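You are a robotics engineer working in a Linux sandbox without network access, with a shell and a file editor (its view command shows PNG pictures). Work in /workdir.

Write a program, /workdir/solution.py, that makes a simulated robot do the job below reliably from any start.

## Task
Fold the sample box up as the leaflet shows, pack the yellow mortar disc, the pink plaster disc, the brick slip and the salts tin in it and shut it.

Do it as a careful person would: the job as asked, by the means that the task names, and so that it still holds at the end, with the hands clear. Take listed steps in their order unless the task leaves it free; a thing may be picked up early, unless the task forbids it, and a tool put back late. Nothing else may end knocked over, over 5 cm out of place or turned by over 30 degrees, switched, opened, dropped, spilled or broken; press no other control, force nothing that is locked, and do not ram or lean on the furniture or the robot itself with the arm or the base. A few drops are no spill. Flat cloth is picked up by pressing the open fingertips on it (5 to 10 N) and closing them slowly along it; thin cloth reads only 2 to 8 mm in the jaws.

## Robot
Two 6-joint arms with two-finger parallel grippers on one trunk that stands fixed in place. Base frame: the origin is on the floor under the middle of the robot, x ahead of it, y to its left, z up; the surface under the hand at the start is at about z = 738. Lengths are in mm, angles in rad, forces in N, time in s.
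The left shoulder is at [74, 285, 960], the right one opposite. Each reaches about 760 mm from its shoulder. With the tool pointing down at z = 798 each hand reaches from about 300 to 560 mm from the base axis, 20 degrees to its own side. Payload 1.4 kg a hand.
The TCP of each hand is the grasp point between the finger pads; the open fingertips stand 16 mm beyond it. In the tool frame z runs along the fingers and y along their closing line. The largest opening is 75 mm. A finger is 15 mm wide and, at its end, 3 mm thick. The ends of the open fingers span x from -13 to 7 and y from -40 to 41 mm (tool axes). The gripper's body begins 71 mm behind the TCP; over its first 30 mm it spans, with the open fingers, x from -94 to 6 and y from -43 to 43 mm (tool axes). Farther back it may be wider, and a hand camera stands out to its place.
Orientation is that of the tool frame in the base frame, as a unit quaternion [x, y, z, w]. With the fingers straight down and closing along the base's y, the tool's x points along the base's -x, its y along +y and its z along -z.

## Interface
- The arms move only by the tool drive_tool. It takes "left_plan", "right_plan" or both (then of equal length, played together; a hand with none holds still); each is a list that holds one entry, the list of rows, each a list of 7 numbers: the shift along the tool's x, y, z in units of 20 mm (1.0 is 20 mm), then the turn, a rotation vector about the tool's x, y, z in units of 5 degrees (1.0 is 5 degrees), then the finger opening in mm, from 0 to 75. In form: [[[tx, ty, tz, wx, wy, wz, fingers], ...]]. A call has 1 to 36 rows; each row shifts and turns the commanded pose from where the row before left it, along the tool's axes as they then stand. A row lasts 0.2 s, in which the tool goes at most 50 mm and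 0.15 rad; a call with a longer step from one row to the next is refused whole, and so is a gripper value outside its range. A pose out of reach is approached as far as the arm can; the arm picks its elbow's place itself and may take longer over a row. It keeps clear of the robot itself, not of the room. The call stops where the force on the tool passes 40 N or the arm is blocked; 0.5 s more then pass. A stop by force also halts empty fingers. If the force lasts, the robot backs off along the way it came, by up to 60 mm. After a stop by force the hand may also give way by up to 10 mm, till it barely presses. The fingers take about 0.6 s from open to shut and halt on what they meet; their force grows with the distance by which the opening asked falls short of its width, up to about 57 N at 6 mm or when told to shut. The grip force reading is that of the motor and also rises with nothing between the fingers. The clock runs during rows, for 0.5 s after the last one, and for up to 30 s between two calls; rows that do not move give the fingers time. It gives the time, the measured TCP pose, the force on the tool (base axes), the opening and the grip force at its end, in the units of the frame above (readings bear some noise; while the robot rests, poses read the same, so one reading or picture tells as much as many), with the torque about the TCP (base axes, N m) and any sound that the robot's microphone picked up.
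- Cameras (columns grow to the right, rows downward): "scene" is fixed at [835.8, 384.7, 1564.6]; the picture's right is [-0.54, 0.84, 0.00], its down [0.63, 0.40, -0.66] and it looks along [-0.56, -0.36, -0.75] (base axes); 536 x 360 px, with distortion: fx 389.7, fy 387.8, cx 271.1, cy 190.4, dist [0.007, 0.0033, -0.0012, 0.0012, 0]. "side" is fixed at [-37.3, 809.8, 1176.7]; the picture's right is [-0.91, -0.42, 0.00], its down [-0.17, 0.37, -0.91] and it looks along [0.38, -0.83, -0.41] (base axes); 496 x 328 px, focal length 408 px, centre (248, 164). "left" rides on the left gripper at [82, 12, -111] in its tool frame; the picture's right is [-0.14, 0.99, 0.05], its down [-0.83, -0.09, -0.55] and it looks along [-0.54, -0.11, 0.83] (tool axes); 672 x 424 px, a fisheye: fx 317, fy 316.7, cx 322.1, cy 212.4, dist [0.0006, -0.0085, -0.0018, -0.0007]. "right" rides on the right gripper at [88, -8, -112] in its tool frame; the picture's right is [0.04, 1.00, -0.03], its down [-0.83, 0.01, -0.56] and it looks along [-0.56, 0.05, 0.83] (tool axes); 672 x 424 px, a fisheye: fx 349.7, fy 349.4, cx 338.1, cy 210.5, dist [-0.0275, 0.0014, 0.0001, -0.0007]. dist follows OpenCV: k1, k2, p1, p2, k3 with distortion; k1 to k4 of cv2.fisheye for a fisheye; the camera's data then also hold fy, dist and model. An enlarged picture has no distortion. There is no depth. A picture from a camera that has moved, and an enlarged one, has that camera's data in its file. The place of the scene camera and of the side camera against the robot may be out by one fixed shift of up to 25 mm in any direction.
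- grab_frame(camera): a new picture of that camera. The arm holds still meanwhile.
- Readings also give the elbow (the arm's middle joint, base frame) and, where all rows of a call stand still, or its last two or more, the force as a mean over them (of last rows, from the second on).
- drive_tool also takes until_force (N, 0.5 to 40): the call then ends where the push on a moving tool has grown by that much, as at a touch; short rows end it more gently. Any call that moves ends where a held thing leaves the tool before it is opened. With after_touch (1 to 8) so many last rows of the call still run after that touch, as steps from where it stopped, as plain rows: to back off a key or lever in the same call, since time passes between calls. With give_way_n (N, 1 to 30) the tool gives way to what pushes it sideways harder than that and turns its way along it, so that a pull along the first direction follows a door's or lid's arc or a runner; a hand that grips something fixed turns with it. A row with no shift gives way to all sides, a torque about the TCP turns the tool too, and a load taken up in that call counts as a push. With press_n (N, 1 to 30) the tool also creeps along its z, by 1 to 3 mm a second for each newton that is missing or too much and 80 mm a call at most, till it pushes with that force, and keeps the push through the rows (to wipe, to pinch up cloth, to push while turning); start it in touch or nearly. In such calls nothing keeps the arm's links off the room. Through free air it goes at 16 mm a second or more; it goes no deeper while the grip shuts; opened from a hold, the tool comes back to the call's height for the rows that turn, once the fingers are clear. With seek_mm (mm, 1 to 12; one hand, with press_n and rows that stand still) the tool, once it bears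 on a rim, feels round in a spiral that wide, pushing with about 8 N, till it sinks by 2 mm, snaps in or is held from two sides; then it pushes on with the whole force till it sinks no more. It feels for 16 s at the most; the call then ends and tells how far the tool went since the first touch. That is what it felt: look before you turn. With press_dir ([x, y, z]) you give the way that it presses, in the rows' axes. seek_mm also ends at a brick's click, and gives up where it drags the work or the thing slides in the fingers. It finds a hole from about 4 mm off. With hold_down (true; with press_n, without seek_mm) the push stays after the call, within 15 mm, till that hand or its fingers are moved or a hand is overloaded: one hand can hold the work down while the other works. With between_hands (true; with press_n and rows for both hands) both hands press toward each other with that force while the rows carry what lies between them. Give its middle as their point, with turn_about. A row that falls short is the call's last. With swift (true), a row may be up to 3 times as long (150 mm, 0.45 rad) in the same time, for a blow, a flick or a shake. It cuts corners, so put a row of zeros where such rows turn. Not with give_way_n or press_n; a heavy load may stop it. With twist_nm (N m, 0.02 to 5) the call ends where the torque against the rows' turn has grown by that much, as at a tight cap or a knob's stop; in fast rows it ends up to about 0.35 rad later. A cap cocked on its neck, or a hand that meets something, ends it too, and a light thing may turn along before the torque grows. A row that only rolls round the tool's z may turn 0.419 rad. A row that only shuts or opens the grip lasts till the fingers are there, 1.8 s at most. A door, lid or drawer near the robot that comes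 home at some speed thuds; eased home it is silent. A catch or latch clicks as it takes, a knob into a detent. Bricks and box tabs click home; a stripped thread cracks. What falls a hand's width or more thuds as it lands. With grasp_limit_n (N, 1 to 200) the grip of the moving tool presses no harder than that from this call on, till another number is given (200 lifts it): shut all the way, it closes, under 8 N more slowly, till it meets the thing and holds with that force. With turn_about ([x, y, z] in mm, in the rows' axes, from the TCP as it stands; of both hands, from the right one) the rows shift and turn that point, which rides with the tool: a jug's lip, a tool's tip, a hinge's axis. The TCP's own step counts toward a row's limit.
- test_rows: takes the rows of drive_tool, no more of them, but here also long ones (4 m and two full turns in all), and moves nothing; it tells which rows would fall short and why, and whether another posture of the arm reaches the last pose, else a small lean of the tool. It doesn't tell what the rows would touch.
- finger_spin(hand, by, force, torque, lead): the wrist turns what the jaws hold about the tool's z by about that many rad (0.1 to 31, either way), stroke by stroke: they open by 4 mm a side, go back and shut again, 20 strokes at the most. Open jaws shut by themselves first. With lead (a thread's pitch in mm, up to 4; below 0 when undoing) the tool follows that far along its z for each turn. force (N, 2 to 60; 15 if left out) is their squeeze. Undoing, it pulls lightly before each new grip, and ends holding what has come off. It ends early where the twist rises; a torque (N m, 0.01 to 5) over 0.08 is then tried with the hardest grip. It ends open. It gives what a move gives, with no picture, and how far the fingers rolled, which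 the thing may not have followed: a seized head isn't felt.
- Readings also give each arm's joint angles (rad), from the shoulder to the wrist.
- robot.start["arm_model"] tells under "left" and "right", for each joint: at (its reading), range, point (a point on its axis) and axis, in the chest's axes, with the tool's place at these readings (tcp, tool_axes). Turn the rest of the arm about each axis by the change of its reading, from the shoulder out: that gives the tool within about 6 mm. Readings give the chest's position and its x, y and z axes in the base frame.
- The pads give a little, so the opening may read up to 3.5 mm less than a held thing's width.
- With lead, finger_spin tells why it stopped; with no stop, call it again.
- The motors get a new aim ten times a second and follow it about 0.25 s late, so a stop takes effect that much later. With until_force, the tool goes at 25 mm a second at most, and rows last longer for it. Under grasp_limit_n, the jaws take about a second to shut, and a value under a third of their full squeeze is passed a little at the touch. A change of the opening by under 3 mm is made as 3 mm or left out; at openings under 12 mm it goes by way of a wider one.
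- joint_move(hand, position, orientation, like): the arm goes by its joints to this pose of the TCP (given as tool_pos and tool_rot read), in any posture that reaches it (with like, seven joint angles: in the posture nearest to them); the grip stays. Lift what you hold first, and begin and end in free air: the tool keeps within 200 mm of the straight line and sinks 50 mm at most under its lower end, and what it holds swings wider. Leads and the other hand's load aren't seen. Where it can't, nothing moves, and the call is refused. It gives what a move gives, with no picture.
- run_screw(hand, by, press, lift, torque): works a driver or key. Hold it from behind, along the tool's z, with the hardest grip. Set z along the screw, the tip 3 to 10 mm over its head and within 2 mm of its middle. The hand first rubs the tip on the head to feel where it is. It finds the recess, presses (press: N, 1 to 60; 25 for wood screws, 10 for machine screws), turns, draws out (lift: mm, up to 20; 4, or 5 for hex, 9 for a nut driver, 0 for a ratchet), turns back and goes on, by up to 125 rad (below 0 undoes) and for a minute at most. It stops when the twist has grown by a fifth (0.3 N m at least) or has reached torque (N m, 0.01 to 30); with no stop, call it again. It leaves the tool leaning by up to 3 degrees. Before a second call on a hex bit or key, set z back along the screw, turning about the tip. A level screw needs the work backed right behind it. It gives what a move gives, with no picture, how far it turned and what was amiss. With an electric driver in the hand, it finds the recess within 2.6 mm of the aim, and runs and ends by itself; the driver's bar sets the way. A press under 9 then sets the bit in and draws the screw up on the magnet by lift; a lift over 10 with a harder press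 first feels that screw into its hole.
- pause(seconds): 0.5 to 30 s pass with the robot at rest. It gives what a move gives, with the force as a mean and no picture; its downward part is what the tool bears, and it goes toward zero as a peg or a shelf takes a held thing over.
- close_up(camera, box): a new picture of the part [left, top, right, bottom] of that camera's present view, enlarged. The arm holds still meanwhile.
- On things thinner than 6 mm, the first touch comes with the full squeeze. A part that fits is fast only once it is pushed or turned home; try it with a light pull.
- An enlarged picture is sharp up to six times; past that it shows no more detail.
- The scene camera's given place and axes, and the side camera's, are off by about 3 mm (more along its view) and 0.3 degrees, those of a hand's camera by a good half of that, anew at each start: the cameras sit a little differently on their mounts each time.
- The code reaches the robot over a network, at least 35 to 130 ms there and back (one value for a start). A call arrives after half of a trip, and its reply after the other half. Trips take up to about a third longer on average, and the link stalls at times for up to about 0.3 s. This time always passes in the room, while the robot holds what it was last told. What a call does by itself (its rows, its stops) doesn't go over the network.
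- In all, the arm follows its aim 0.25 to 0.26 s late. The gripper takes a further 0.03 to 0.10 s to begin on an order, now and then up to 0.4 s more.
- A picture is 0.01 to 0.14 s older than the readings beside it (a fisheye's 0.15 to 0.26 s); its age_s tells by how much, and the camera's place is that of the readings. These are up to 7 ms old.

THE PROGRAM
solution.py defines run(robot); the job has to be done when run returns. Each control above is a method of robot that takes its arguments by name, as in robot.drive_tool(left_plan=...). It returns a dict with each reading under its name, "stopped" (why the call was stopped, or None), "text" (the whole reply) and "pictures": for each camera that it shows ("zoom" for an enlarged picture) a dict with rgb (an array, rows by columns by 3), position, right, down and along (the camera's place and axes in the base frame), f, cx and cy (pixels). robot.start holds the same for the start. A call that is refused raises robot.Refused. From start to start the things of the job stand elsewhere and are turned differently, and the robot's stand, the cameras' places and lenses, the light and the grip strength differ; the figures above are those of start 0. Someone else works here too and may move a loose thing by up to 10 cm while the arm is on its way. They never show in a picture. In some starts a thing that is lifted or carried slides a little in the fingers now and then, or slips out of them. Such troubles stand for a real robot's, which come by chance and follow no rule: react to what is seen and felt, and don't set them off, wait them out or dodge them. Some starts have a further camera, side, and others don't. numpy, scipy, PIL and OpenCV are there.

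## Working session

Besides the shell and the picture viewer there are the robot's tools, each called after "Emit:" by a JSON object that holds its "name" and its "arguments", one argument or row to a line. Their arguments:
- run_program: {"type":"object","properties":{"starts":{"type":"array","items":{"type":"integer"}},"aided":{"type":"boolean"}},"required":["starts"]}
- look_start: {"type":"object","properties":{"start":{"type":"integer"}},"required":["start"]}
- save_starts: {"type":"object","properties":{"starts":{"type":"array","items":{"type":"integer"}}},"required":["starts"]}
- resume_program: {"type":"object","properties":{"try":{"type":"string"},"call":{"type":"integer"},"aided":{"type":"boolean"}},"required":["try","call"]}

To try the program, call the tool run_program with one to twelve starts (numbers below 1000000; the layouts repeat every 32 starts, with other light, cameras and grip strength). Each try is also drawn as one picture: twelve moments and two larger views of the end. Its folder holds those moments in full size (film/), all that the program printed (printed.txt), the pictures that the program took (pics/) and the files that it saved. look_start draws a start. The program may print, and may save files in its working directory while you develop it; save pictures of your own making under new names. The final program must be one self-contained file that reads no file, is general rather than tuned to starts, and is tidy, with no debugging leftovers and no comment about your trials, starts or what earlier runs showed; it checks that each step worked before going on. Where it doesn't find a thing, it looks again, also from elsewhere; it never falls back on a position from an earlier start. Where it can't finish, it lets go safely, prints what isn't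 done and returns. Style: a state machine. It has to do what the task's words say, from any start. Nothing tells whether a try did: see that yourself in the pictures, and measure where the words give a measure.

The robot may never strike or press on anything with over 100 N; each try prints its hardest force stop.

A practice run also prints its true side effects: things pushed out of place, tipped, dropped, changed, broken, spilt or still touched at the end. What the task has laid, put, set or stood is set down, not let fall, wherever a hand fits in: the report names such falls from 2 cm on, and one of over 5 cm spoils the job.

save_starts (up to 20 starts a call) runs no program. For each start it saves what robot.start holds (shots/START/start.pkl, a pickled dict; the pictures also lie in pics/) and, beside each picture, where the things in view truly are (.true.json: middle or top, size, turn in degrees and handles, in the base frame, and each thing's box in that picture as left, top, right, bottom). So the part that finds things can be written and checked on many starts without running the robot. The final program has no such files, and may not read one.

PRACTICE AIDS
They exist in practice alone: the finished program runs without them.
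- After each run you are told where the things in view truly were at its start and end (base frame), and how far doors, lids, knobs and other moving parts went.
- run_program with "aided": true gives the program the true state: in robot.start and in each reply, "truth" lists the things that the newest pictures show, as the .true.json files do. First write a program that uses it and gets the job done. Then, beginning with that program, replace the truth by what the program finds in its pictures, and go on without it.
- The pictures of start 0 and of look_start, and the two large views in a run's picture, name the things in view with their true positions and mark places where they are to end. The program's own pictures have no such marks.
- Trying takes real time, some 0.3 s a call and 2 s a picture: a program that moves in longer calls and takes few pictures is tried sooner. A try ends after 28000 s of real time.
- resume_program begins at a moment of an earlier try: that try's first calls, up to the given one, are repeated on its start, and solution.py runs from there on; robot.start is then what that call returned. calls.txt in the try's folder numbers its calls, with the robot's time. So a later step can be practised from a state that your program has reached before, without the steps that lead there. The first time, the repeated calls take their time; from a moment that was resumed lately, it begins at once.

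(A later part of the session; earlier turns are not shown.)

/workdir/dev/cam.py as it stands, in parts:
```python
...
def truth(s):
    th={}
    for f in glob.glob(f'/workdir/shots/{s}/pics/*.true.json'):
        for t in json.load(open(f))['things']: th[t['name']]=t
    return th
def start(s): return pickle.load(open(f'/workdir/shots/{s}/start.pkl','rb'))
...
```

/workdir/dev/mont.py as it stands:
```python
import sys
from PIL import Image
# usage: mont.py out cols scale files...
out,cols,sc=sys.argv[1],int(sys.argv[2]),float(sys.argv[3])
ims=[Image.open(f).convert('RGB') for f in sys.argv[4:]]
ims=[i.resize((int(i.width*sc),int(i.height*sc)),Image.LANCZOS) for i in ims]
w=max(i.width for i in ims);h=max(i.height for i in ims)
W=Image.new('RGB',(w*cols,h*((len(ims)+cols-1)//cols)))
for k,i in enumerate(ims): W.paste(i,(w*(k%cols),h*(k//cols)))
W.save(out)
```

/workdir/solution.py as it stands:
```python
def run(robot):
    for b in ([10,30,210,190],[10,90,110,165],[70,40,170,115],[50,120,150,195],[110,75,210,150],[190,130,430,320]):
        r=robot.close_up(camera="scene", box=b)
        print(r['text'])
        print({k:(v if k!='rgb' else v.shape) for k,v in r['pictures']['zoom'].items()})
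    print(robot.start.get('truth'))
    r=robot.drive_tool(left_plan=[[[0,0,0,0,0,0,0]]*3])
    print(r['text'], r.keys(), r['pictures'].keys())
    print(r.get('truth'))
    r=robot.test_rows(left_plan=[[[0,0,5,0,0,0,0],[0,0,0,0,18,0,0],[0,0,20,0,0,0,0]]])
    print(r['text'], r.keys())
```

View /workdir/dev/m.png

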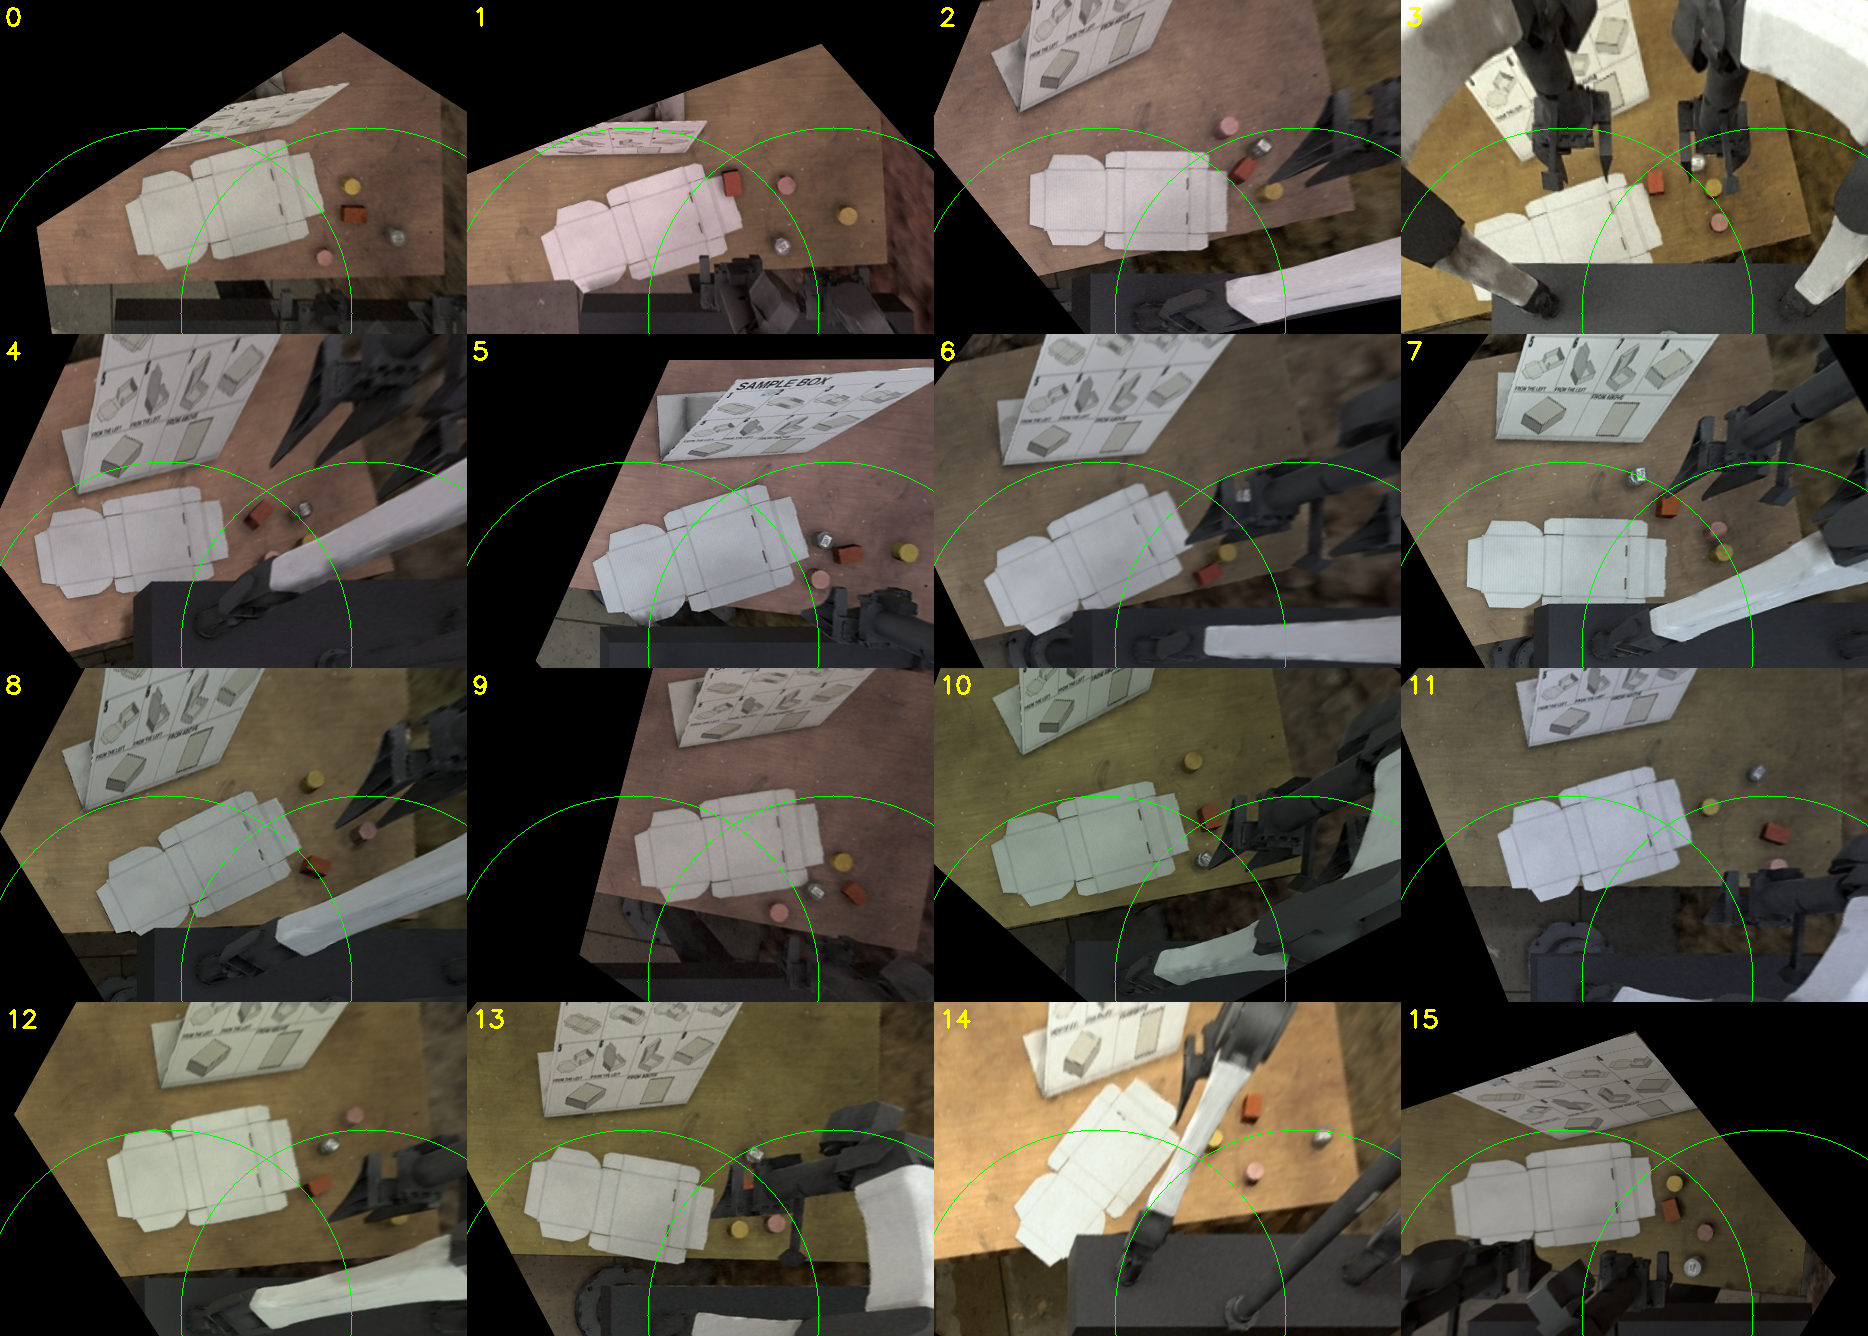

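View /workdir/dev/m2.png

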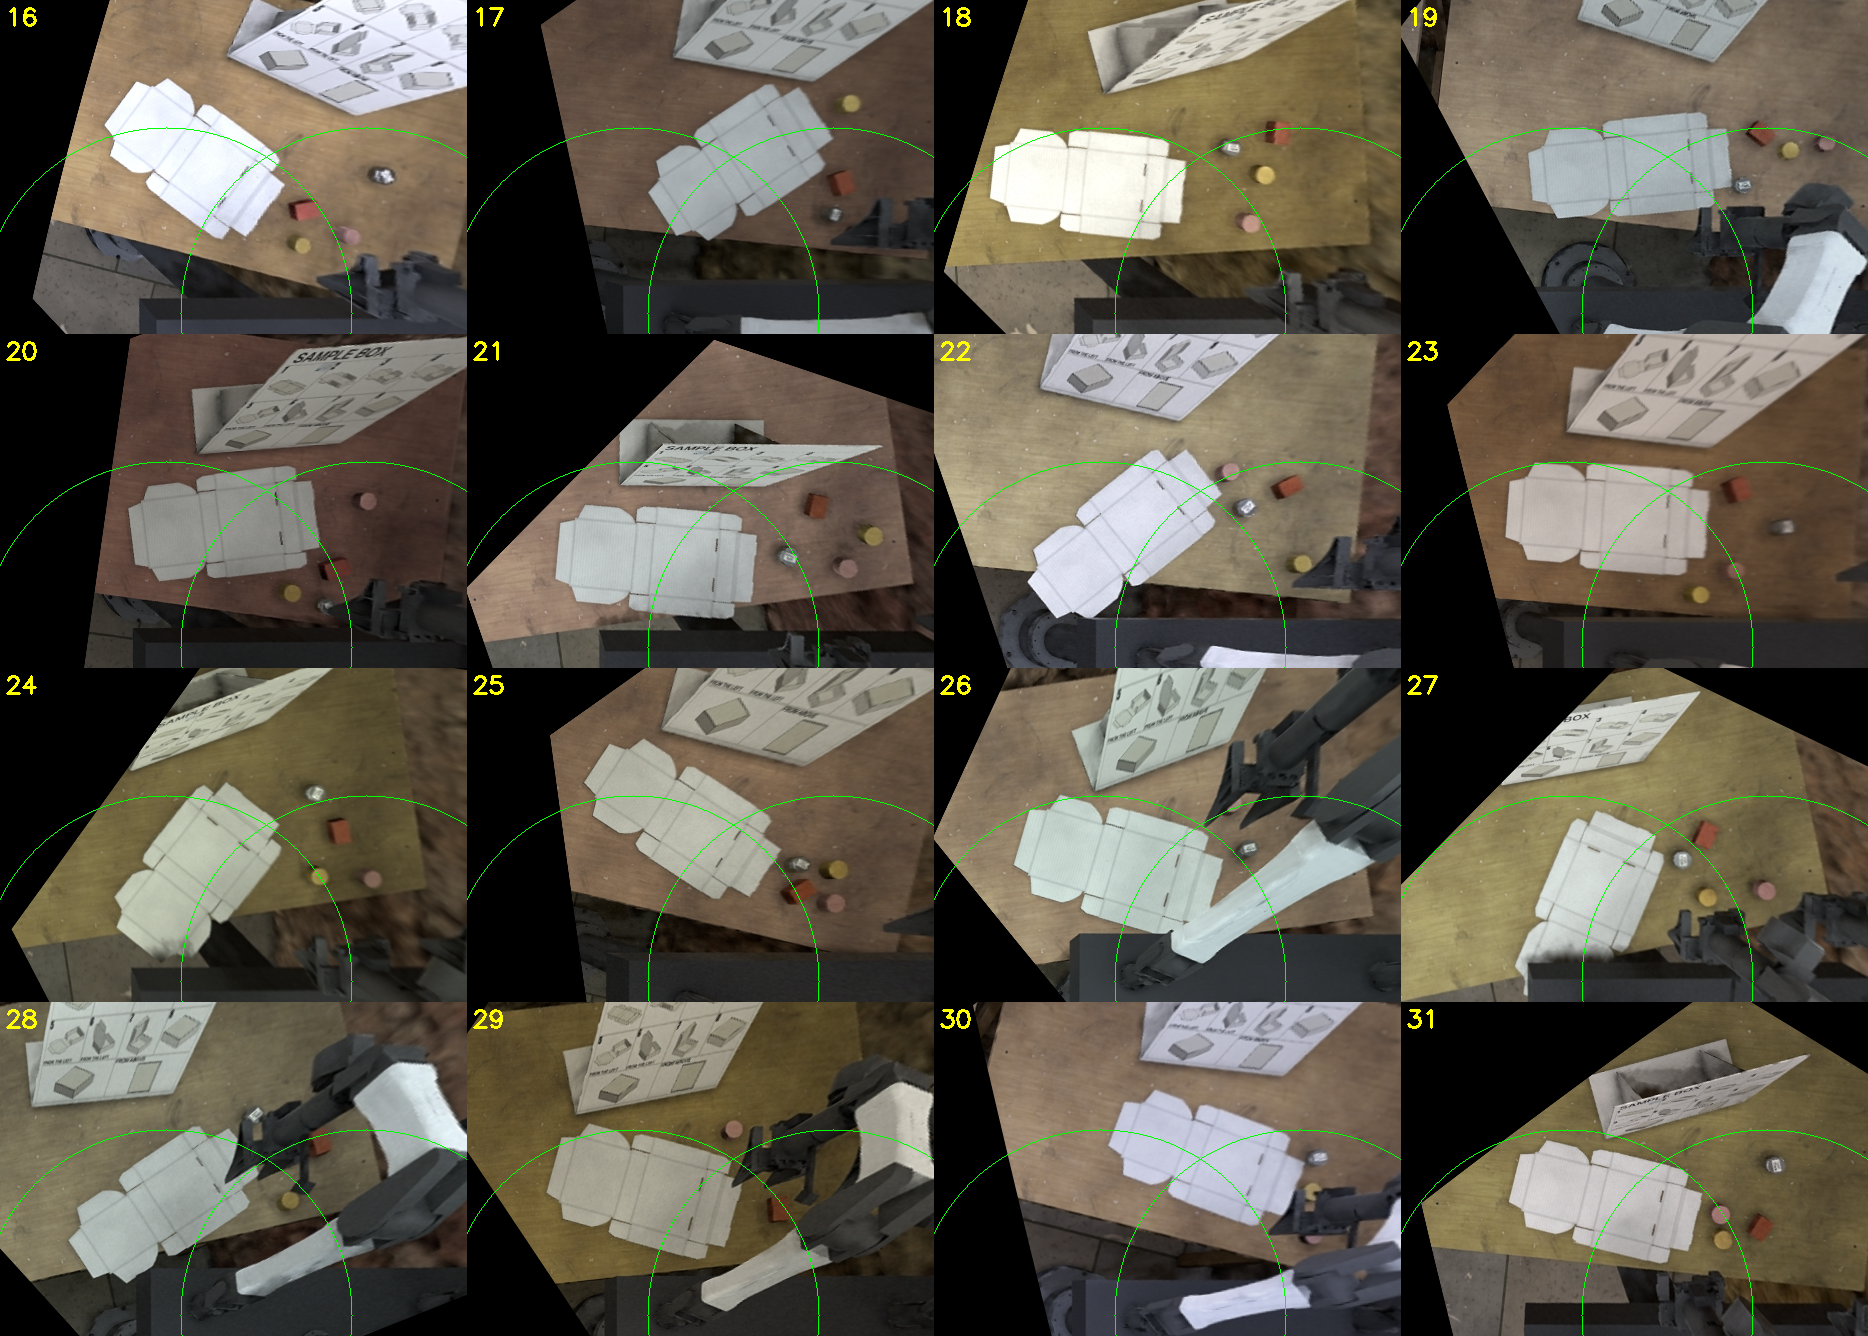

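```bash
cd /workdir && python3 - <<'E'
import sys; sys.path.insert(0,'/workdir/dev')
from cam import *
np.set_printoptions(precision=1,suppress=True,linewidth=200)
names=set()
for s in range(32):
    th=truth(s); names|=set(th)
    b=th['sample box']; c=np.array(b['centre'][:2]); a=np.radians(b['yaw']); R=np.array([[np.cos(a),np.sin(a)],[-np.sin(a),np.cos(a)]])
    L=lambda p:R@(np.array(p[:2])-c)
    g=lambda n,k,i:(round(L(th['sample box '+n][k])[i],1) if 'sample box '+n in th else None)
    print(s,b['size'][:2],'side',g('left side','pivot',0),g('left side','centre',0),'front',g('front wall','pivot',1),g('wall top','pivot',1),g('inner wall','pivot',1),g('inner wall','centre',1),'back',g('back wall','pivot',1),g('lid','pivot',1),g('lid','centre',1),'wing',g('left lid wing','pivot',0),g('left lid wing','centre',0),'ear',g('left front ear','pivot',1),g('left front ear','centre',1),g('left back ear','pivot',1),g('left back ear','centre',1))
print(names)
E
```

```text
0 [194.0, 178.0] side -97.3 -125.2 front -89.0 -144.8 -152.1 -180.0 back 90.0 145.8 229.4 wing -91.5 -113.2 ear -85.2 -114.3 86.5 116.1
1 [177.0, 188.0] side -87.9 -116.4 front -94.3 -149.6 -155.9 -183.1 back 93.0 None None wing None None ear -90.9 -118.4 90.1 119.2
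2 [185.0, 190.0] side -92.0 -118.0 front -96.0 -147.0 -154.0 -179.0 back 95.0 None None wing None None ear -93.1 -121.1 90.9 119.9
3 [200.0, 193.0] side -100.2 -124.6 front -97.1 -145.8 -153.1 -177.4 back 96.1 None None wing None None ear -92.1 -122.7 93.6 121.1
4 [180.0, 182.0] side -90.1 -115.4 front -91.1 -140.7 -147.8 -172.1 back 91.1 None None wing None None ear -88.1 -115.5 88.2 115.3
5 [195.0, 198.0] side -97.1 -126.2 front -99.3 -154.7 -162.0 -189.2 back 99.3 None None wing None None ear -95.2 -124.6 96.2 125.3
6 [193.0, 202.0] side -96.7 -124.0 front -101.6 -154.4 -162.0 -188.4 back 101.1 None None wing None None ear -99.1 -128.2 96.4 125.6
7 [175.0, 191.0] side -88.1 -113.1 front -95.0 -146.1 -152.0 -177.1 back 96.0 None None wing None None ear -92.0 -120.0 92.1 120.1
8 [177.0, 202.0] side -88.1 -114.9 front -100.6 -152.9 -159.7 -185.6 back 101.5 153.8 249.6 wing -85.6 -105.8 ear -97.7 -125.5 97.7 126.3
9 [189.0, 173.0] side -94.0 -120.4 front -87.0 -138.6 -145.7 -171.0 back 87.0 138.4 220.5 wing -88.4 -108.2 ear -82.0 -111.5 83.9 113.1
10 [185.0, 184.0] side -91.9 -117.9 front -93.1 -143.6 -150.9 -175.6 back 91.9 143.3 230.2 wing -90.1 -109.8 ear -90.1 -118.2 87.5 116.3
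11 [205.0, 171.0] side -102.9 -129.1 front -86.4 -139.3 -145.6 -172.5 back 85.2 138.0 219.1 wing -97.3 -118.1 ear -82.2 -112.8 81.9 111.7
12 [213.0, 173.0] side -105.9 -132.4 front -87.7 -138.5 -145.7 -171.0 back 86.5 138.3 219.9 wing -100.6 -120.5 ear -83.1 -114.9 83.8 112.3
13 [192.0, 175.0] side -95.5 -122.0 front -87.3 -138.1 -145.2 -169.5 back 88.5 None None wing None None ear -83.5 -112.8 85.2 112.6
14 [175.0, 198.0] side -87.5 -113.1 front -99.6 -150.9 None None back 98.9 150.7 245.4 wing -83.1 -104.1 ear -96.1 -123.3 95.2 124.3
15 [183.0, 198.0] side -90.7 -115.8 front -99.7 -148.1 -155.2 -179.4 back 98.6 None None wing None None ear -95.5 -123.8 95.9 123.0
16 [203.0, 167.0] side -101.4 -129.2 front -83.6 -136.4 -143.6 -170.0 back 83.6 None None wing None None ear -79.7 -110.5 80.3 109.5
17 [195.0, 167.0] side -97.6 -125.9 front -83.2 None None None back 84.6 140.9 219.7 wing -93.1 -116.1 ear -79.7 -110.0 80.6 110.5
18 [193.0, 182.0] side -96.5 -122.7 front -90.4 -143.8 -149.8 -175.9 back 91.5 None None wing None None ear -87.4 -116.4 88.5 117.8
19 [182.0, 197.0] side -90.4 -116.4 front -98.5 -149.7 -156.7 -181.8 back 98.4 150.6 244.0 wing -87.2 -106.9 ear -95.2 -123.3 94.6 123.6
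20 [208.0, 181.0] side -103.8 -128.0 front -91.7 -140.0 -147.1 -171.2 back 90.5 138.9 225.5 wing -98.2 -117.0 ear -87.0 -118.2 87.3 115.4
21 [207.0, 192.0] side -104.4 -129.6 front -96.4 -146.6 -153.6 -178.7 back 95.4 None None wing None None ear -91.7 -123.8 93.1 121.2
22 [179.0, 196.0] side -89.6 -117.3 front -98.9 -153.7 -160.7 -188.5 back 97.5 153.7 246.1 wing -83.5 -106.0 ear -94.3 -121.9 95.0 124.2
23 [206.0, 192.0] side -103.2 -129.3 front -96.3 -148.4 -155.5 -181.5 back 96.3 None None wing -98.0 -118.3 ear -92.4 -123.3 93.2 122.3
24 [210.0, 171.0] side -105.3 -130.9 front -86.1 -137.9 -144.3 -169.9 back 84.6 137.3 217.6 wing -100.8 -121.1 ear -82.1 -114.2 82.1 111.2
25 [174.0, 180.0] side -87.4 -116.2 front -90.1 -147.8 -154.5 -183.3 back 90.1 None None wing None None ear -86.2 -113.1 87.7 117.1
26 [212.0, 184.0] side -106.0 -136.1 front -91.5 -150.0 -157.0 -185.2 back 91.5 None None wing None None ear -89.1 -121.1 88.7 118.1
27 [201.0, 201.0] side -100.3 -125.0 front -100.8 -149.2 -155.5 -179.6 back 100.3 None None wing -95.0 -114.0 ear -96.6 -127.1 97.9 124.3
28 [175.0, 181.0] side -88.2 -117.6 front -90.4 -148.1 None None back 90.1 148.7 234.6 wing -85.2 -108.3 ear -88.0 -115.1 86.8 115.9
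29 [212.0, 177.0] side -105.8 -132.7 front -88.1 -140.0 -147.3 -173.2 back 88.3 None None wing None None ear -84.5 -116.2 85.6 115.0
30 [180.0, 172.0] side -89.5 -118.3 front -86.4 -142.1 -149.3 -176.3 back 86.4 142.1 223.1 wing -84.0 -105.2 ear -81.7 -110.2 83.8 112.9
31 [186.0, 178.0] side -92.6 -118.4 front -89.5 -139.9 -147.2 -172.0 back 89.7 None None wing None None ear -86.3 -114.9 85.7 113.6
{'salts tin', 'sample box right front ear', 'sample box wall top', 'sample box right back ear', 'sample box left lid wing', 'sample box lid flap', 'sample box inside', 'pink plaster disc', 'brick slip', 'sample box back wall', 'sample box front wall', 'sample box', 'yellow mortar disc', 'sample box left back ear', 'sample box left side', 'sample box left front ear', 'sample box right lid wing', 'sample box right side', 'sample box inner wall', 'sample box lid'}
```

```bash
cd /workdir && python3 - <<'E'
import sys; sys.path.insert(0,'/workdir/dev')
from cam import *
from scipy.spatial.transform import Rotation as Rot
np.set_printoptions(precision=3,suppress=True,linewidth=200)
for s in (0,5,14):
  for side in ('left','right'):
    m=start(s)['arm_model'][side]
    P=np.array(m['point']);A=np.array(m['axis']);q=np.array(m['at']);t=np.array(m['tcp']);T=np.array(m['tool_axes'])
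    q0=np.array([0,0,0,np.pi/2,0,np.pi/2,0])
    for j in range(6,-1,-1):
        if j==2: continue
        R=Rot.from_rotvec(A[j]/np.linalg.norm(A[j])*(q0[j]-q[j])).as_matrix()
        t=R@(t-P[j])+P[j]; T=T@R.T
        for k in range(j+1,7):
            P[k]=R@(P[k]-P[j])+P[j];A[k]=R@A[k]
    print(s,side);print(np.hstack([P,A]));print(t,T.round(3).tolist())
    d=start(s);p=d['pictures'][side];R=Rot.from_quat(d[side+'_tool_rot']).as_matrix()
for s in range(32):
    d=start(s)
    o=[]
    for side in ('left','right'):
        p=d['pictures'][side];R=np.array(d['arm_model'][side]['tool_axes']).T
        o+=[(R.T@(p['position']-d[side+'_tool_pos'])).round(0),(R.T@p['along']).round(2),p['f'],p.get('model'),p['rgb'].shape[:2]]
    print(s,*o,d['pictures']['scene']['position'].round(0),d['pictures']['side']['position'].round(0))
E
```

```text
0 left
[[ 60.    300.    -40.9     0.      0.     -1.   ]
 [ 80.026 299.942   0.     -0.      1.      0.   ]
 [ 80.026 299.942   0.      0.      0.      0.   ]
 [ 80.004 299.961 263.935  -0.      1.      0.   ]
 [325.073 299.968 323.946  -0.      1.      0.   ]
 [399.002 300.017 363.403   0.     -0.      1.   ]
 [434.389 300.049 323.91   -1.      0.      0.   ]]
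[565.367 300.01  279.884] [[-0.0, 0.0, -1.0], [-0.0, 1.0, 0.0], [1.0, -0.0, -0.0]]
0 right
[[  60.    -300.     -40.9      0.       0.       1.   ]
 [  80.042 -299.948    0.      -0.       1.       0.   ]
 [  80.042 -299.948    0.       0.       0.       0.   ]
 [  80.007 -299.941  264.043   -0.       1.       0.   ]
 [ 325.015 -299.902  323.97    -0.       1.       0.   ]
 [ 399.    -299.994  363.514    0.      -0.      -1.   ]
 [ 434.32  -300.009  324.006    1.       0.       0.   ]]
[ 565.246 -299.937  279.956] [[0.0, 0.0, -1.0], [-0.0, 1.0, -0.0], [1.0, 0.0, 0.0]]
5 left
[[ 60.    300.    -40.9     0.      0.     -1.   ]
 [ 80.056 299.982   0.      0.      1.      0.   ]
 [ 80.056 299.982   0.      0.      0.      0.   ]
 [ 80.005 299.962 263.932   0.      1.     -0.   ]
 [325.002 299.933 323.908   0.      1.     -0.   ]
 [398.926 299.988 363.404   0.     -0.      1.   ]
 [434.214 300.006 323.937  -1.      0.      0.   ]]
[565.305 299.962 279.867] [[-0.0, -0.0, -1.0], [0.0, 1.0, -0.0], [1.0, -0.0, -0.0]]
5 right
[[  60.    -300.     -40.9      0.       0.       1.   ]
 [  80.03  -299.987    0.       0.       1.       0.   ]
 [  80.03  -299.987    0.       0.       0.       0.   ]
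 [  79.96  -300.002  264.005    0.       1.      -0.   ]
 [ 325.012 -299.983  324.045    0.       1.       0.   ]
 [ 399.031 -300.058  363.507    0.      -0.      -1.   ]
 [ 434.319 -300.     324.093    1.      -0.       0.   ]]
[ 565.311 -300.031  280.034] [[0.0, 0.0, -1.0], [0.0, 1.0, 0.0], [1.0, -0.0, 0.0]]
14 left
[[ 60.    300.    -40.9     0.      0.     -1.   ]
 [ 80.052 299.951  -0.     -0.      1.      0.   ]
 [ 80.052 299.951  -0.      0.      0.      0.   ]
 [ 79.993 299.975 263.972  -0.      1.      0.   ]
 [324.95  300.01  323.969  -0.      1.      0.   ]
 [398.934 299.979 363.554   0.      0.      1.   ]
 [434.257 299.992 323.99   -1.     -0.      0.   ]]
[565.247 299.971 280.038] [[-0.0, 0.0, -1.0], [-0.0, 1.0, 0.0], [1.0, 0.0, -0.0]]
14 right
[[  60.    -300.     -40.9      0.       0.       1.   ]
 [  79.982 -300.038    0.       0.       1.       0.   ]
 [  79.982 -300.038    0.       0.       0.       0.   ]
 [  79.976 -300.014  263.979    0.       1.       0.   ]
 [ 324.971 -299.966  324.036    0.       1.       0.   ]
 [ 398.977 -300.058  363.528    0.      -0.      -1.   ]
 [ 434.282 -300.05   324.053    1.      -0.       0.   ]]
[ 565.251 -300.063  280.049] [[0.0, 0.0, -1.0], [0.0, 1.0, 0.0], [1.0, -0.0, 0.0]]
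0 [  80.   13. -111.] [-0.54 -0.11  0.83] 317.0 fisheye (424, 672) [  89.   -7. -111.] [-0.56  0.05  0.83] 349.7 fisheye (424, 672) [ 836.  385. 1565.] [ -37.  810. 1177.]
1 [  83.    8. -111.] [-0.65 -0.08  0.76] 319.6 fisheye (424, 672) [  80.   -5. -109.] [-0.62  0.12  0.78] 341.8 fisheye (424, 672) [ 833.  316. 1643.] [-111.  868. 1289.]
2 [  78.   12. -106.] [-0.65 -0.05  0.76] 330.5 fisheye (424, 672) [  79.  -10. -106.] [-0.61  0.09  0.79] 345.0 fisheye (424, 672) [  55.  808. 1347.] [ 616. 1005. 1162.]
3 [  80.    4. -108.] [-0.55 -0.11  0.82] 306.6 fisheye (424, 672) [  84.   -2. -110.] [-0.54  0.11  0.83] 322.2 fisheye (424, 672) [  22.    2. 1459.] [ 497. 1092. 1192.]
4 [  77.    2. -107.] [-0.66 -0.03  0.75] 351.5 fisheye (424, 672) [  82.   -1. -107.] [-0.62  0.02  0.78] 341.2 fisheye (424, 672) [-179.  841. 1384.] [-509. 1552. 1505.]
5 [  79.   12. -109.] [-0.67 -0.01  0.74] 353.3 fisheye (424, 672) [  77.   -7. -106.] [-0.62  0.08  0.78] 310.5 fisheye (424, 672) [ 606.  684. 1511.] [  78.  883. 1109.]
6 [  76.   12. -106.] [-0.65 -0.08  0.76] 342.5 fisheye (424, 672) [  85.   -7. -108.] [-0.63  0.11  0.77] 324.1 fisheye (424, 672) [  95.  941. 1473.] [ 605. 1440. 1337.]
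7 [  80.    2. -110.] [-0.58 -0.08  0.81] 319.6 fisheye (424, 672) [  83.   -1. -109.] [-0.63  0.01  0.78] 321.6 fisheye (424, 672) [  28.  835. 1490.] [ 585. 1075. 1096.]
8 [  82.   11. -108.] [-0.59 -0.02  0.81] 323.3 fisheye (424, 672) [  80.  -10. -109.] [-0.63  0.06  0.77] 343.3 fisheye (424, 672) [ -66.  828. 1399.] [ 448. 1049. 1074.]
9 [  79.   12. -112.] [-0.62 -0.09  0.78] 337.7 fisheye (424, 672) [  85.  -10. -110.] [-0.66  0.12  0.74] 365.8 fisheye (424, 672) [ 680.  458. 1596.] [ -22.  635. 1184.]
10 [  81.    2. -112.] [-0.62 -0.12  0.77] 334.1 fisheye (424, 672) [  82.  -13. -111.] [-0.57  0.04  0.82] 344.8 fisheye (424, 672) [  26.  720. 1596.] [ 268. 1478. 1245.]
11 [  82.    8. -111.] [-0.66 -0.09  0.74] 335.3 fisheye (424, 672) [  86.  -10. -111.] [-0.56 -0.02  0.83] 337.3 fisheye (424, 672) [ 265.  669. 1634.] [-160. 1072. 1430.]
12 [  75.   10. -110.] [-0.55 -0.07  0.84] 322.0 fisheye (424, 672) [  84.   -8. -109.] [-0.6   0.1   0.79] 341.2 fisheye (424, 672) [  61.  765. 1472.] [-316. 1484. 1525.]
13 [  74.    4. -106.] [-0.59 -0.05  0.81] 338.7 fisheye (424, 672) [  79.   -2. -107.] [-0.57  0.02  0.82] 333.0 fisheye (424, 672) [ 186.  764. 1608.] [-163. 1592. 1606.]
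14 [  78.    4. -111.] [-0.61 -0.06  0.79] 344.4 fisheye (424, 672) [  84.  -13. -111.] [-0.65  0.12  0.75] 330.9 fisheye (424, 672) [-841.  798. 1844.] [-192. 1233. 1250.]
15 [  77.   11. -108.] [-0.67 -0.02  0.74] 334.0 fisheye (424, 672) [  84.  -10. -109.] [-0.58  0.    0.82] 312.5 fisheye (424, 672) [ 696. -407. 1568.] [-255.  851. 1238.]
16 [  78.   11. -111.] [-0.57 -0.06  0.82] 339.2 fisheye (424, 672) [  81.   -4. -106.] [-0.64  0.1   0.76] 332.3 fisheye (424, 672) [ 670.  841. 1423.] [ 139.  931. 1188.]
17 [  82.   10. -111.] [-0.62 -0.11  0.78] 343.3 fisheye (424, 672) [  85.   -6. -107.] [-0.63  0.    0.78] 325.2 fisheye (424, 672) [ 337.  988. 1576.] [  80. 1504. 1270.]
18 [  79.   11. -111.] [-0.6  -0.03  0.8 ] 332.1 fisheye (424, 672) [  85.  -10. -110.] [-0.67  0.09  0.74] 342.6 fisheye (424, 672) [ 722.  902. 1461.] [-214. 1269. 1123.]
19 [  77.    4. -108.] [-0.58 -0.    0.82] 302.0 fisheye (424, 672) [  85.   -8. -107.] [-0.57  0.12  0.81] 329.5 fisheye (424, 672) [ 324.  559. 1648.] [  38. 1148. 1158.]
20 [  82.    5. -107.] [-0.62 -0.06  0.78] 333.1 fisheye (424, 672) [  86.   -7. -110.] [-0.64  0.02  0.77] 326.1 fisheye (424, 672) [ 525.  753. 1460.] [ 176.  150. 1787.]
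21 [  75.    2. -108.] [-0.63 -0.05  0.77] 336.1 fisheye (424, 672) [  76.   -8. -106.] [-0.55  0.07  0.83] 325.4 fisheye (424, 672) [ 767.  598. 1528.] [ 114.  916. 1280.]
22 [  74.   10. -107.] [-0.55 -0.08  0.83] 320.4 fisheye (424, 672) [  87.   -3. -112.] [-0.64  0.05  0.77] 329.7 fisheye (424, 672) [ 229. 1150. 1734.] [ 275. 1073. 1078.]
23 [  86.    8. -111.] [-0.65 -0.04  0.76] 324.0 fisheye (424, 672) [  85.   -6. -110.] [-0.56  0.11  0.82] 359.3 fisheye (424, 672) [ 261.  848. 1335.] [-284. 1539. 1259.]
24 [  83.   13. -112.] [-0.57 -0.06  0.82] 351.2 fisheye (424, 672) [  85.  -11. -108.] [-0.65  0.07  0.76] 326.4 fisheye (424, 672) [ 844.  713. 1536.] [ -49.  870. 1217.]
25 [  79.    5. -108.] [-0.55  0.    0.84] 316.2 fisheye (424, 672) [  85.  -11. -107.] [-0.64  0.09  0.76] 320.7 fisheye (424, 672) [ 325.  898. 1351.] [-215. 1592. 1264.]
26 [  77.   12. -108.] [-0.62 -0.07  0.78] 329.6 fisheye (424, 672) [  82.   -1. -111.] [-0.67  0.05  0.74] 320.9 fisheye (424, 672) [ -32.  675. 1458.] [ 296. 1018. 1051.]
27 [  80.    4. -112.] [-0.65 -0.04  0.76] 352.2 fisheye (424, 672) [  83.   -9. -108.] [-0.67  0.11  0.74] 352.8 fisheye (424, 672) [ 735.  604. 1671.] [-1140.  2363.  1739.]
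28 [  82.   10. -109.] [-0.61  0.01  0.79] 329.3 fisheye (424, 672) [  82.  -13. -108.] [-0.6   0.07  0.8 ] 358.4 fisheye (424, 672) [-105. 1011. 1763.] [-350. 1632. 1369.]
29 [  82.   12. -109.] [-0.63 -0.06  0.78] 324.2 fisheye (424, 672) [  88.   -6. -110.] [-0.56 -0.01  0.83] 345.1 fisheye (424, 672) [ -17.  917. 1783.] [  55.  923. 1159.]
30 [  76.    2. -107.] [-0.59 -0.02  0.8 ] 353.3 fisheye (424, 672) [  83.   -9. -110.] [-0.61  0.04  0.79] 338.9 fisheye (424, 672) [ 151. 1135. 2006.] [  71.  740. 1084.]
31 [  79.    8. -111.] [-0.59 -0.02  0.81] 330.0 fisheye (424, 672) [  81.   -5. -107.] [-0.58  0.04  0.82] 326.9 fisheye (424, 672) [ 866.  387. 1617.] [  46. -215. 2061.]
```

```bash
cd /workdir && cat > dev/base.py <<'E'
import pickle, time, os
import numpy as np, cv2
from scipy.spatial.transform import Rotation as Rot

def rx(a): return Rot.from_rotvec([np.radians(a),0,0]).as_matrix()
def ry(a): return Rot.from_rotvec([0,np.radians(a),0]).as_matrix()
def rz(a): return Rot.from_rotvec([0,0,np.radians(a)]).as_matrix()
def unit(v): v=np.asarray(v,float); return v/np.linalg.norm(v)
def rotvec(R): return Rot.from_matrix(R).as_rotvec()
def rotmat(v): return Rot.from_rotvec(v).as_matrix()
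DOWN=np.diag([-1.,1,-1])
T0=np.array([[0,0,1.],[0,1,0],[-1,0,0]])
BASE={'left':np.array([60.,300,960]),'right':np.array([60.,-300,960])}
LO=np.array([-2.58,-1.536,0.035-np.pi/2,-1.536,-1.536,-2.059]);HI=np.array([2.58,2.059,3.054-np.pi/2,1.536,1.536,2.059])
def canon(side,q):
    s=1 if side=='right' else -1
    return np.array([s*q[0],q[1],q[3]-np.pi/2,q[4],-s*(q[5]-np.pi/2),s*q[6]])
def fk(side,a,links=False):
    d=np.degrees(a);R=rz(d[0]);p=BASE[side]+R@[20,0,0];L=[p]
    R=R@ry(d[1]);p=p+R@[0,0,264];L.append(p)
    R=R@ry(d[2]);p=p+R@[245,0,60];L.append(p)
    R=R@ry(d[3]);p=p+R@[74,0,0];L.append(p)
    R=R@rz(d[4])@rx(d[5]);p=p+R@[166.3,0,-44]
    return (p,R@T0,L) if links else (p,R@T0)
def ik(side,p,R):
    """joint angles and margin (rad, <0 when out of reach)"""
    w=p-R@[44,0,166.3]-BASE[side];a1=np.arctan2(w[1],w[0])
    c,s=np.cos(a1),np.sin(a1)
    M=np.array([[c,s,0],[-s,c,0],[0,0,1]])@R@T0.T
    a5=np.arcsin(np.clip(M[1,0],-1,1));ph=np.arctan2(-M[2,0],M[0,0]);a6=np.arctan2(-M[1,2],M[1,1])
    if ph<-2: ph+=2*np.pi
    r=np.hypot(w[0],w[1])-20-74*np.cos(ph);z=w[2]+74*np.sin(ph)
    l1,l2=264,np.hypot(245,60);d=np.hypot(r,z)
    ce=(d*d-l1*l1-l2*l2)/(2*l1*l2);e=np.arccos(np.clip(ce,-1,1))
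    a2=np.arctan2(r,z)-np.arctan2(l2*np.sin(e),l1+l2*np.cos(e));a3=e-np.arctan2(245,60)
    a=np.array([a1,a2,a3,ph-a2-a3,a5,a6])
    m=min((a-LO).min(),(HI-a).min(),(l1+l2-d)/100)
    return a,m
def project(p,X):
    X=np.asarray(X,float)
    R=np.array([p['right'],p['down'],p['along']]); c=(X-np.array(p['position']))@R.T
    fx=p['f'];fy=p.get('fy',fx); m=p.get('model')
    if m=='fisheye':
        r=np.hypot(c[...,0],c[...,1]);th=np.arctan2(r,c[...,2]);k=p['dist']
        td=th*(1+k[0]*th**2+k[1]*th**4+k[2]*th**6+k[3]*th**8); s=td/np.maximum(r,1e-9)
        x=c[...,0]*s;y=c[...,1]*s
    else:
        z=np.maximum(c[...,2],1e-6);x=c[...,0]/z;y=c[...,1]/z
        if m=='radial':
            k1,k2,p1,p2,k3=p['dist'];r2=x*x+y*y;g=1+k1*r2+k2*r2**2+k3*r2**3
            x,y=x*g+2*p1*x*y+p2*(r2+2*x*x),y*g+p1*(r2+2*y*y)+2*p2*x*y
    return np.stack([fx*x+p['cx'],fy*y+p['cy']],-1)

class Rig:
    def __init__(s,robot):
        s.r=robot;s.last=robot.start;s.log=[]
        s.cmd={h:s.pose(h) for h in BASE};s.grip={h:float(min(75,max(0,s.last[h+'_opening']))) for h in BASE}
        s.cams=dict(robot.start['pictures'])
    def pose(s,h): return np.array(s.last[h+'_tool_pos']),Rot.from_quat(s.last[h+'_tool_rot']).as_matrix()
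    def zoom(s,cam,X,size):
        if cam not in s.cams: s.cams[cam]=s.r.grab_frame(camera=cam)['pictures'][cam]
        p=s.cams[cam];u,v=project(p,X);d=np.dot(np.array(X)-p['position'],p['along']);h=size/2*p['f']/d
        H,W=p['rgb'].shape[:2]
        return s.r.close_up(camera=cam,box=[int(max(0,u-1.5*h)),int(max(0,v-h)),int(min(W,u+1.5*h)),int(min(H,v+h))])
    def rows(s,start,poses):
        p,R=start;out=[]
        for q,S,g in poses:
            out.append([*(R.T@(q-p)/20),*(np.degrees(rotvec(R.T@S))/5),g]);p,R=q,S
        return [[float(x) for x in r] for r in out]
    def go(s,h,p,R=None,g=None,v=30,w=0.12,hold=0,frm=None,**kw):
        p0,R0=frm or s.cmd[h];p=np.array(p,float);R=R0 if R is None else R;g=s.grip[h] if g is None else g
        rv=rotvec(R0.T@R);n=int(max(1,np.ceil(np.linalg.norm(p-p0)/v),np.ceil(np.linalg.norm(rv)/w)))
        P=[(p0+(p-p0)*i/n,R0@rotmat(rv*i/n),g) for i in range(1,n+1)]+[(p,R,g)]*hold
        rows=s.rows((p0,R0),P)
        for i in range(0,len(rows),36):
            s.last=s.r.drive_tool(**{h+'_plan':[rows[i:i+36]]},**kw)
            if s.last['stopped']: print('STOPPED',s.last['stopped']);break
        s.cmd[h]=(p,R);s.grip[h]=g
        q,S=s.pose(h)
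        print(h,'t',s.last['clock'],'goal',p.round(1),'err',(q-p).round(1),np.degrees(rotvec(S@R.T)).round(1),'F',s.last[h+'_wrist_force'],'o',s.last[h+'_opening'])
        return s.last
E
cat > dev/e1.py <<'E'
def run(robot):
    print(os.getcwd(), os.listdir('.'))
    g=Rig(robot)
    for h in BASE:
        a=canon(h,robot.start[h+'_joint angles']);p,R=fk(h,a);print(p,g.pose(h)[0],ik(h,*g.pose(h)),a)
    P=np.array([430,420,820.])
    g.go('left',P,DOWN)
    g.go('left',P,DOWN,hold=2)
    g.go('left',P,DOWN,hold=2)
    g.go('left',P+[0,0,1],DOWN)
    g.go('left',P+[0,0,2],DOWN)
    g.go('left',P+[0,0,3],DOWN)
    g.go('left',P+[0,0,4],DOWN)
    g.go('left',P+[0,0,10],DOWN)
    g.go('left',P,DOWN)
    for yaw,o in ((-18,75),(-18,0),(72,0),(72,75),(-108,75),(-108,0)):
        g.go('left',P,rz(yaw)@DOWN,o,hold=4)
        g.zoom('side',P+[0,0,100],300)
        g.zoom('side',P+[0,0,25],120)
E
cat dev/base.py dev/e1.py > solution.py
```

```text
(no output)
```

Emit:
{"name": "run_program", "arguments": {
  "starts": [2],
  "aided": true
}}

```text
start 2: the program ran to its end; ended at 30 s after 27 calls; force stops 0; side effects: none; picture: runs/004_start2/film.png
truly, at the start (base frame, mm): sample box middle [398.0, 148.0, 740.0], turned -1.0 degrees; yellow mortar disc middle [419.0, -169.0, 747.0], turned 104.0 degrees; sample box inside top [398.0, 149.0, 741.0], turned -1.0 degrees; pink plaster disc middle [603.0, -43.0, 747.0], turned 130.0 degrees; brick slip middle [482.0, -92.0, 747.0], turned -38.0 degrees; salts tin middle [546.0, -139.0, 748.0], turned -129.0 degrees; sample box left side middle [280.0, 149.0, 740.0], turned to 0.0 degrees (shut 90.0, open 0.0); sample box left front ear middle [279.0, 29.0, 740.0], turned to -0.0 degrees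 (shut 90.0, open 0.0); sample box front wall middle [397.0, 26.0, 740.0], turned to -0.0 degrees (shut 90.0, open 0.0); sample box wall top middle [397.0, -3.0, 740.0], turned to -0.0 degrees (shut 90.0, open 0.0); sample box inner wall middle [397.0, -31.0, 740.0], turned to -0.0 degrees (shut 90.0, open 0.0); sample box left back ear middle [281.0, 270.0, 740.0], turned to 0.0 degrees (shut 90.0, open 0.0); sample box back wall middle [400.0, 269.0, 740.0], turned to -0.0 degrees (shut 90.0, open 0.0); sample box right side middle [517.0, 147.0, 740.0], turned to 0.0 degrees (shut 90.0, open 0.0); sample box right front ear middle [516.0, 26.0, 740.0], turned to -0.0 degrees (shut 90.0, open 0.0); sample box right back ear middle [518.0, 267.0, 740.0], turned to 0.0 degrees (shut 90.0, open 0.0)
truly, at the end (base frame, mm): sample box middle [398.0, 148.0, 740.0], turned -1.0 degrees; yellow mortar disc middle [419.0, -169.0, 747.0], turned 104.0 degrees; sample box inside top [398.0, 149.0, 741.0], turned -1.0 degrees; pink plaster disc middle [603.0, -43.0, 747.0], turned 130.0 degrees; brick slip middle [482.0, -92.0, 747.0], turned -38.0 degrees; salts tin middle [546.0, -139.0, 748.0], turned -129.0 degrees; sample box lid middle [401.0, 385.0, 740.0], turned to 0.0 degrees (shut 90.0, open 0.0); sample box right lid wing middle [509.0, 387.0, 740.0], turned to 0.0 degrees (shut 90.0, open 0.0); sample box lid flap middle [402.0, 496.0, 740.0], turned to 0.0 degrees (shut 90.0, open 0.0); sample box left lid wing middle [292.0, 389.0, 740.0], turned to 0.0 degrees (shut 90.0, open 0.0); sample box back wall middle [400.0, 269.0, 740.0], turned to -0.0 degrees (shut 90.0, open 0.0); sample box right back ear middle [518.0, 267.0, 740.0], turned to 0.0 degrees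 (shut 90.0, open 0.0); sample box left back ear middle [281.0, 270.0, 740.0], turned to 0.0 degrees (shut 90.0, open 0.0); sample box inner wall middle [397.0, -31.0, 740.0], turned to -0.0 degrees (shut 90.0, open 0.0); sample box wall top middle [397.0, -3.0, 740.0], turned to -0.0 degrees (shut 90.0, open 0.0); sample box left front ear middle [279.0, 29.0, 740.0], turned to -0.0 degrees (shut 90.0, open 0.0)
truly, parts that move: sample box left side turns from 90 (shut) to 0 (open) degrees: 0 at the start, 0 to 0 on the way, 0 at the end; sample box left front ear turns from 90 (shut) to 0 (open) degrees: -0 at the start, -0 to -0 on the way, -0 at the end; sample box front wall turns from 90 (shut) to 0 (open) degrees: -0 at the start, -0 to -0 on the way, -0 at the end; sample box wall top turns from 90 (shut) to 0 (open) degrees: -0 at the start, -0 to -0 on the way, -0 at the end; sample box inner wall turns from 90 (shut) to 0 (open) degrees: -0 at the start, -0 to -0 on the way, -0 at the end; sample box left back ear turns from 90 (shut) to 0 (open) degrees: 0 at the start, 0 to 0 on the way, 0 at the end; sample box back wall turns from 90 (shut) to 0 (open) degrees: -0 at the start, -0 to -0 on the way, -0 at the end; sample box right side turns from 90 (shut) to 0 (open) degrees: 0 at the start, 0 to 0 on the way, 0 at the end
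/workdir/runs/004_start2 ['.link', 'solution.py', 'printed.txt', 'pics']
[320.2068703   99.51333435 951.39947655] [320.2  99.5 951.7] (array([-0.57820789,  0.33594247, -0.0295085 ,  1.24063668, -0.01081824,
       -0.57433624]), np.float64(0.2953633245712417)) [-0.579       0.337      -0.02979633  1.241      -0.00879633 -0.576     ]
[ 308.34260656 -128.79557476  979.24893134] [ 308.4 -128.5  978.9] (array([ 0.52485969,  0.24504678, -0.01770499,  1.33198707,  0.01185288,
        0.52292765]), np.float64(0.20401292893716816)) [ 0.524       0.244      -0.01779633  1.333       0.01179633  0.524     ]
left t 3.2 goal [430. 420. 820.] err [ 0.  -1.6  3.5] [ 0.2 -0.5  0.2] F [-7.6, -2.7, 0.4] o 75.0
left t 4.4 goal [430. 420. 820.] err [ 0.3 -1.6  3.5] [ 0.2 -0.6  0.2] F [-5.2, -1.7, 0.3] o 75.0
left t 5.6 goal [430. 420. 820.] err [ 0.3 -1.6  3.5] [ 0.2 -0.6  0.2] F [-4.7, -2.2, 0.4] o 75.0
left t 6.4 goal [430. 420. 821.] err [ 0.8 -1.2  3.2] [ 0.2 -0.7  0.2] F [-4.3, -1.6, 0.4] o 75.0
left t 7.2 goal [430. 420. 822.] err [ 0.8 -1.2  2.2] [ 0.2 -0.7  0.2] F [-4.5, -1.3, 0.0] o 75.0
left t 7.9 goal [430. 420. 823.] err [ 0.6 -1.3  1.5] [ 0.2 -0.6  0.2] F [-4.5, -1.3, -0.9] o 75.0
left t 8.7 goal [430. 420. 824.] err [ 0.6 -0.4  1.7] [ 0.2 -0.6  0.2] F [-5.3, -2.1, -0.3] o 75.0
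left t 9.5 goal [430. 420. 830.] err [-0.7 -1.2 -1.1] [ 0.  -0.1  0.2] F [-2.5, -0.7, -1.9] o 75.0
left t 10.3 goal [430. 420. 820.] err [ 2.4 -0.3  7.5] [ 0.2 -0.8  0.2] F [0.5, -0.8, 1.3] o 75.0
left t 12.3 goal [430. 420. 820.] err [-2.2 -0.1 -0.7] [-0.1  0.6  0.8] F [3.0, 1.5, -0.5] o 75.0
left t 14.5 goal [430. 420. 820.] err [-2.2  0.3 -0.7] [-0.1  0.7  0.2] F [2.0, 0.6, 0.5] o 0.0
left t 18.9 goal [430. 420. 820.] err [-2.7 -2.1 -4.8] [-0.3  0.9 -1. ] F [4.5, 1.7, -1.4] o 0.0
left t 21.0 goal [430. 420. 820.] err [-2.9 -2.3 -4.8] [-0.4  1.1 -0.7] F [0.9, 0.1, -0.8] o 75.0
left t 28.0 goal [430. 420. 820.] err [-1.8 -1.9 -4.3] [-0.   1.2  2.7] F [3.9, 1.7, -0.6] o 75.0
left t 30.2 goal [430. 420. 820.] err [-1.8 -1.7 -4.4] [-0.   1.2  2.5] F [3.8, 0.6, -1.2] o 0.0
```

```bash
cd /workdir; python3 dev/mont.py dev/m.png 4 1 runs/004_start2/pics/0*_zoom.png
```

```text
(no output)
```

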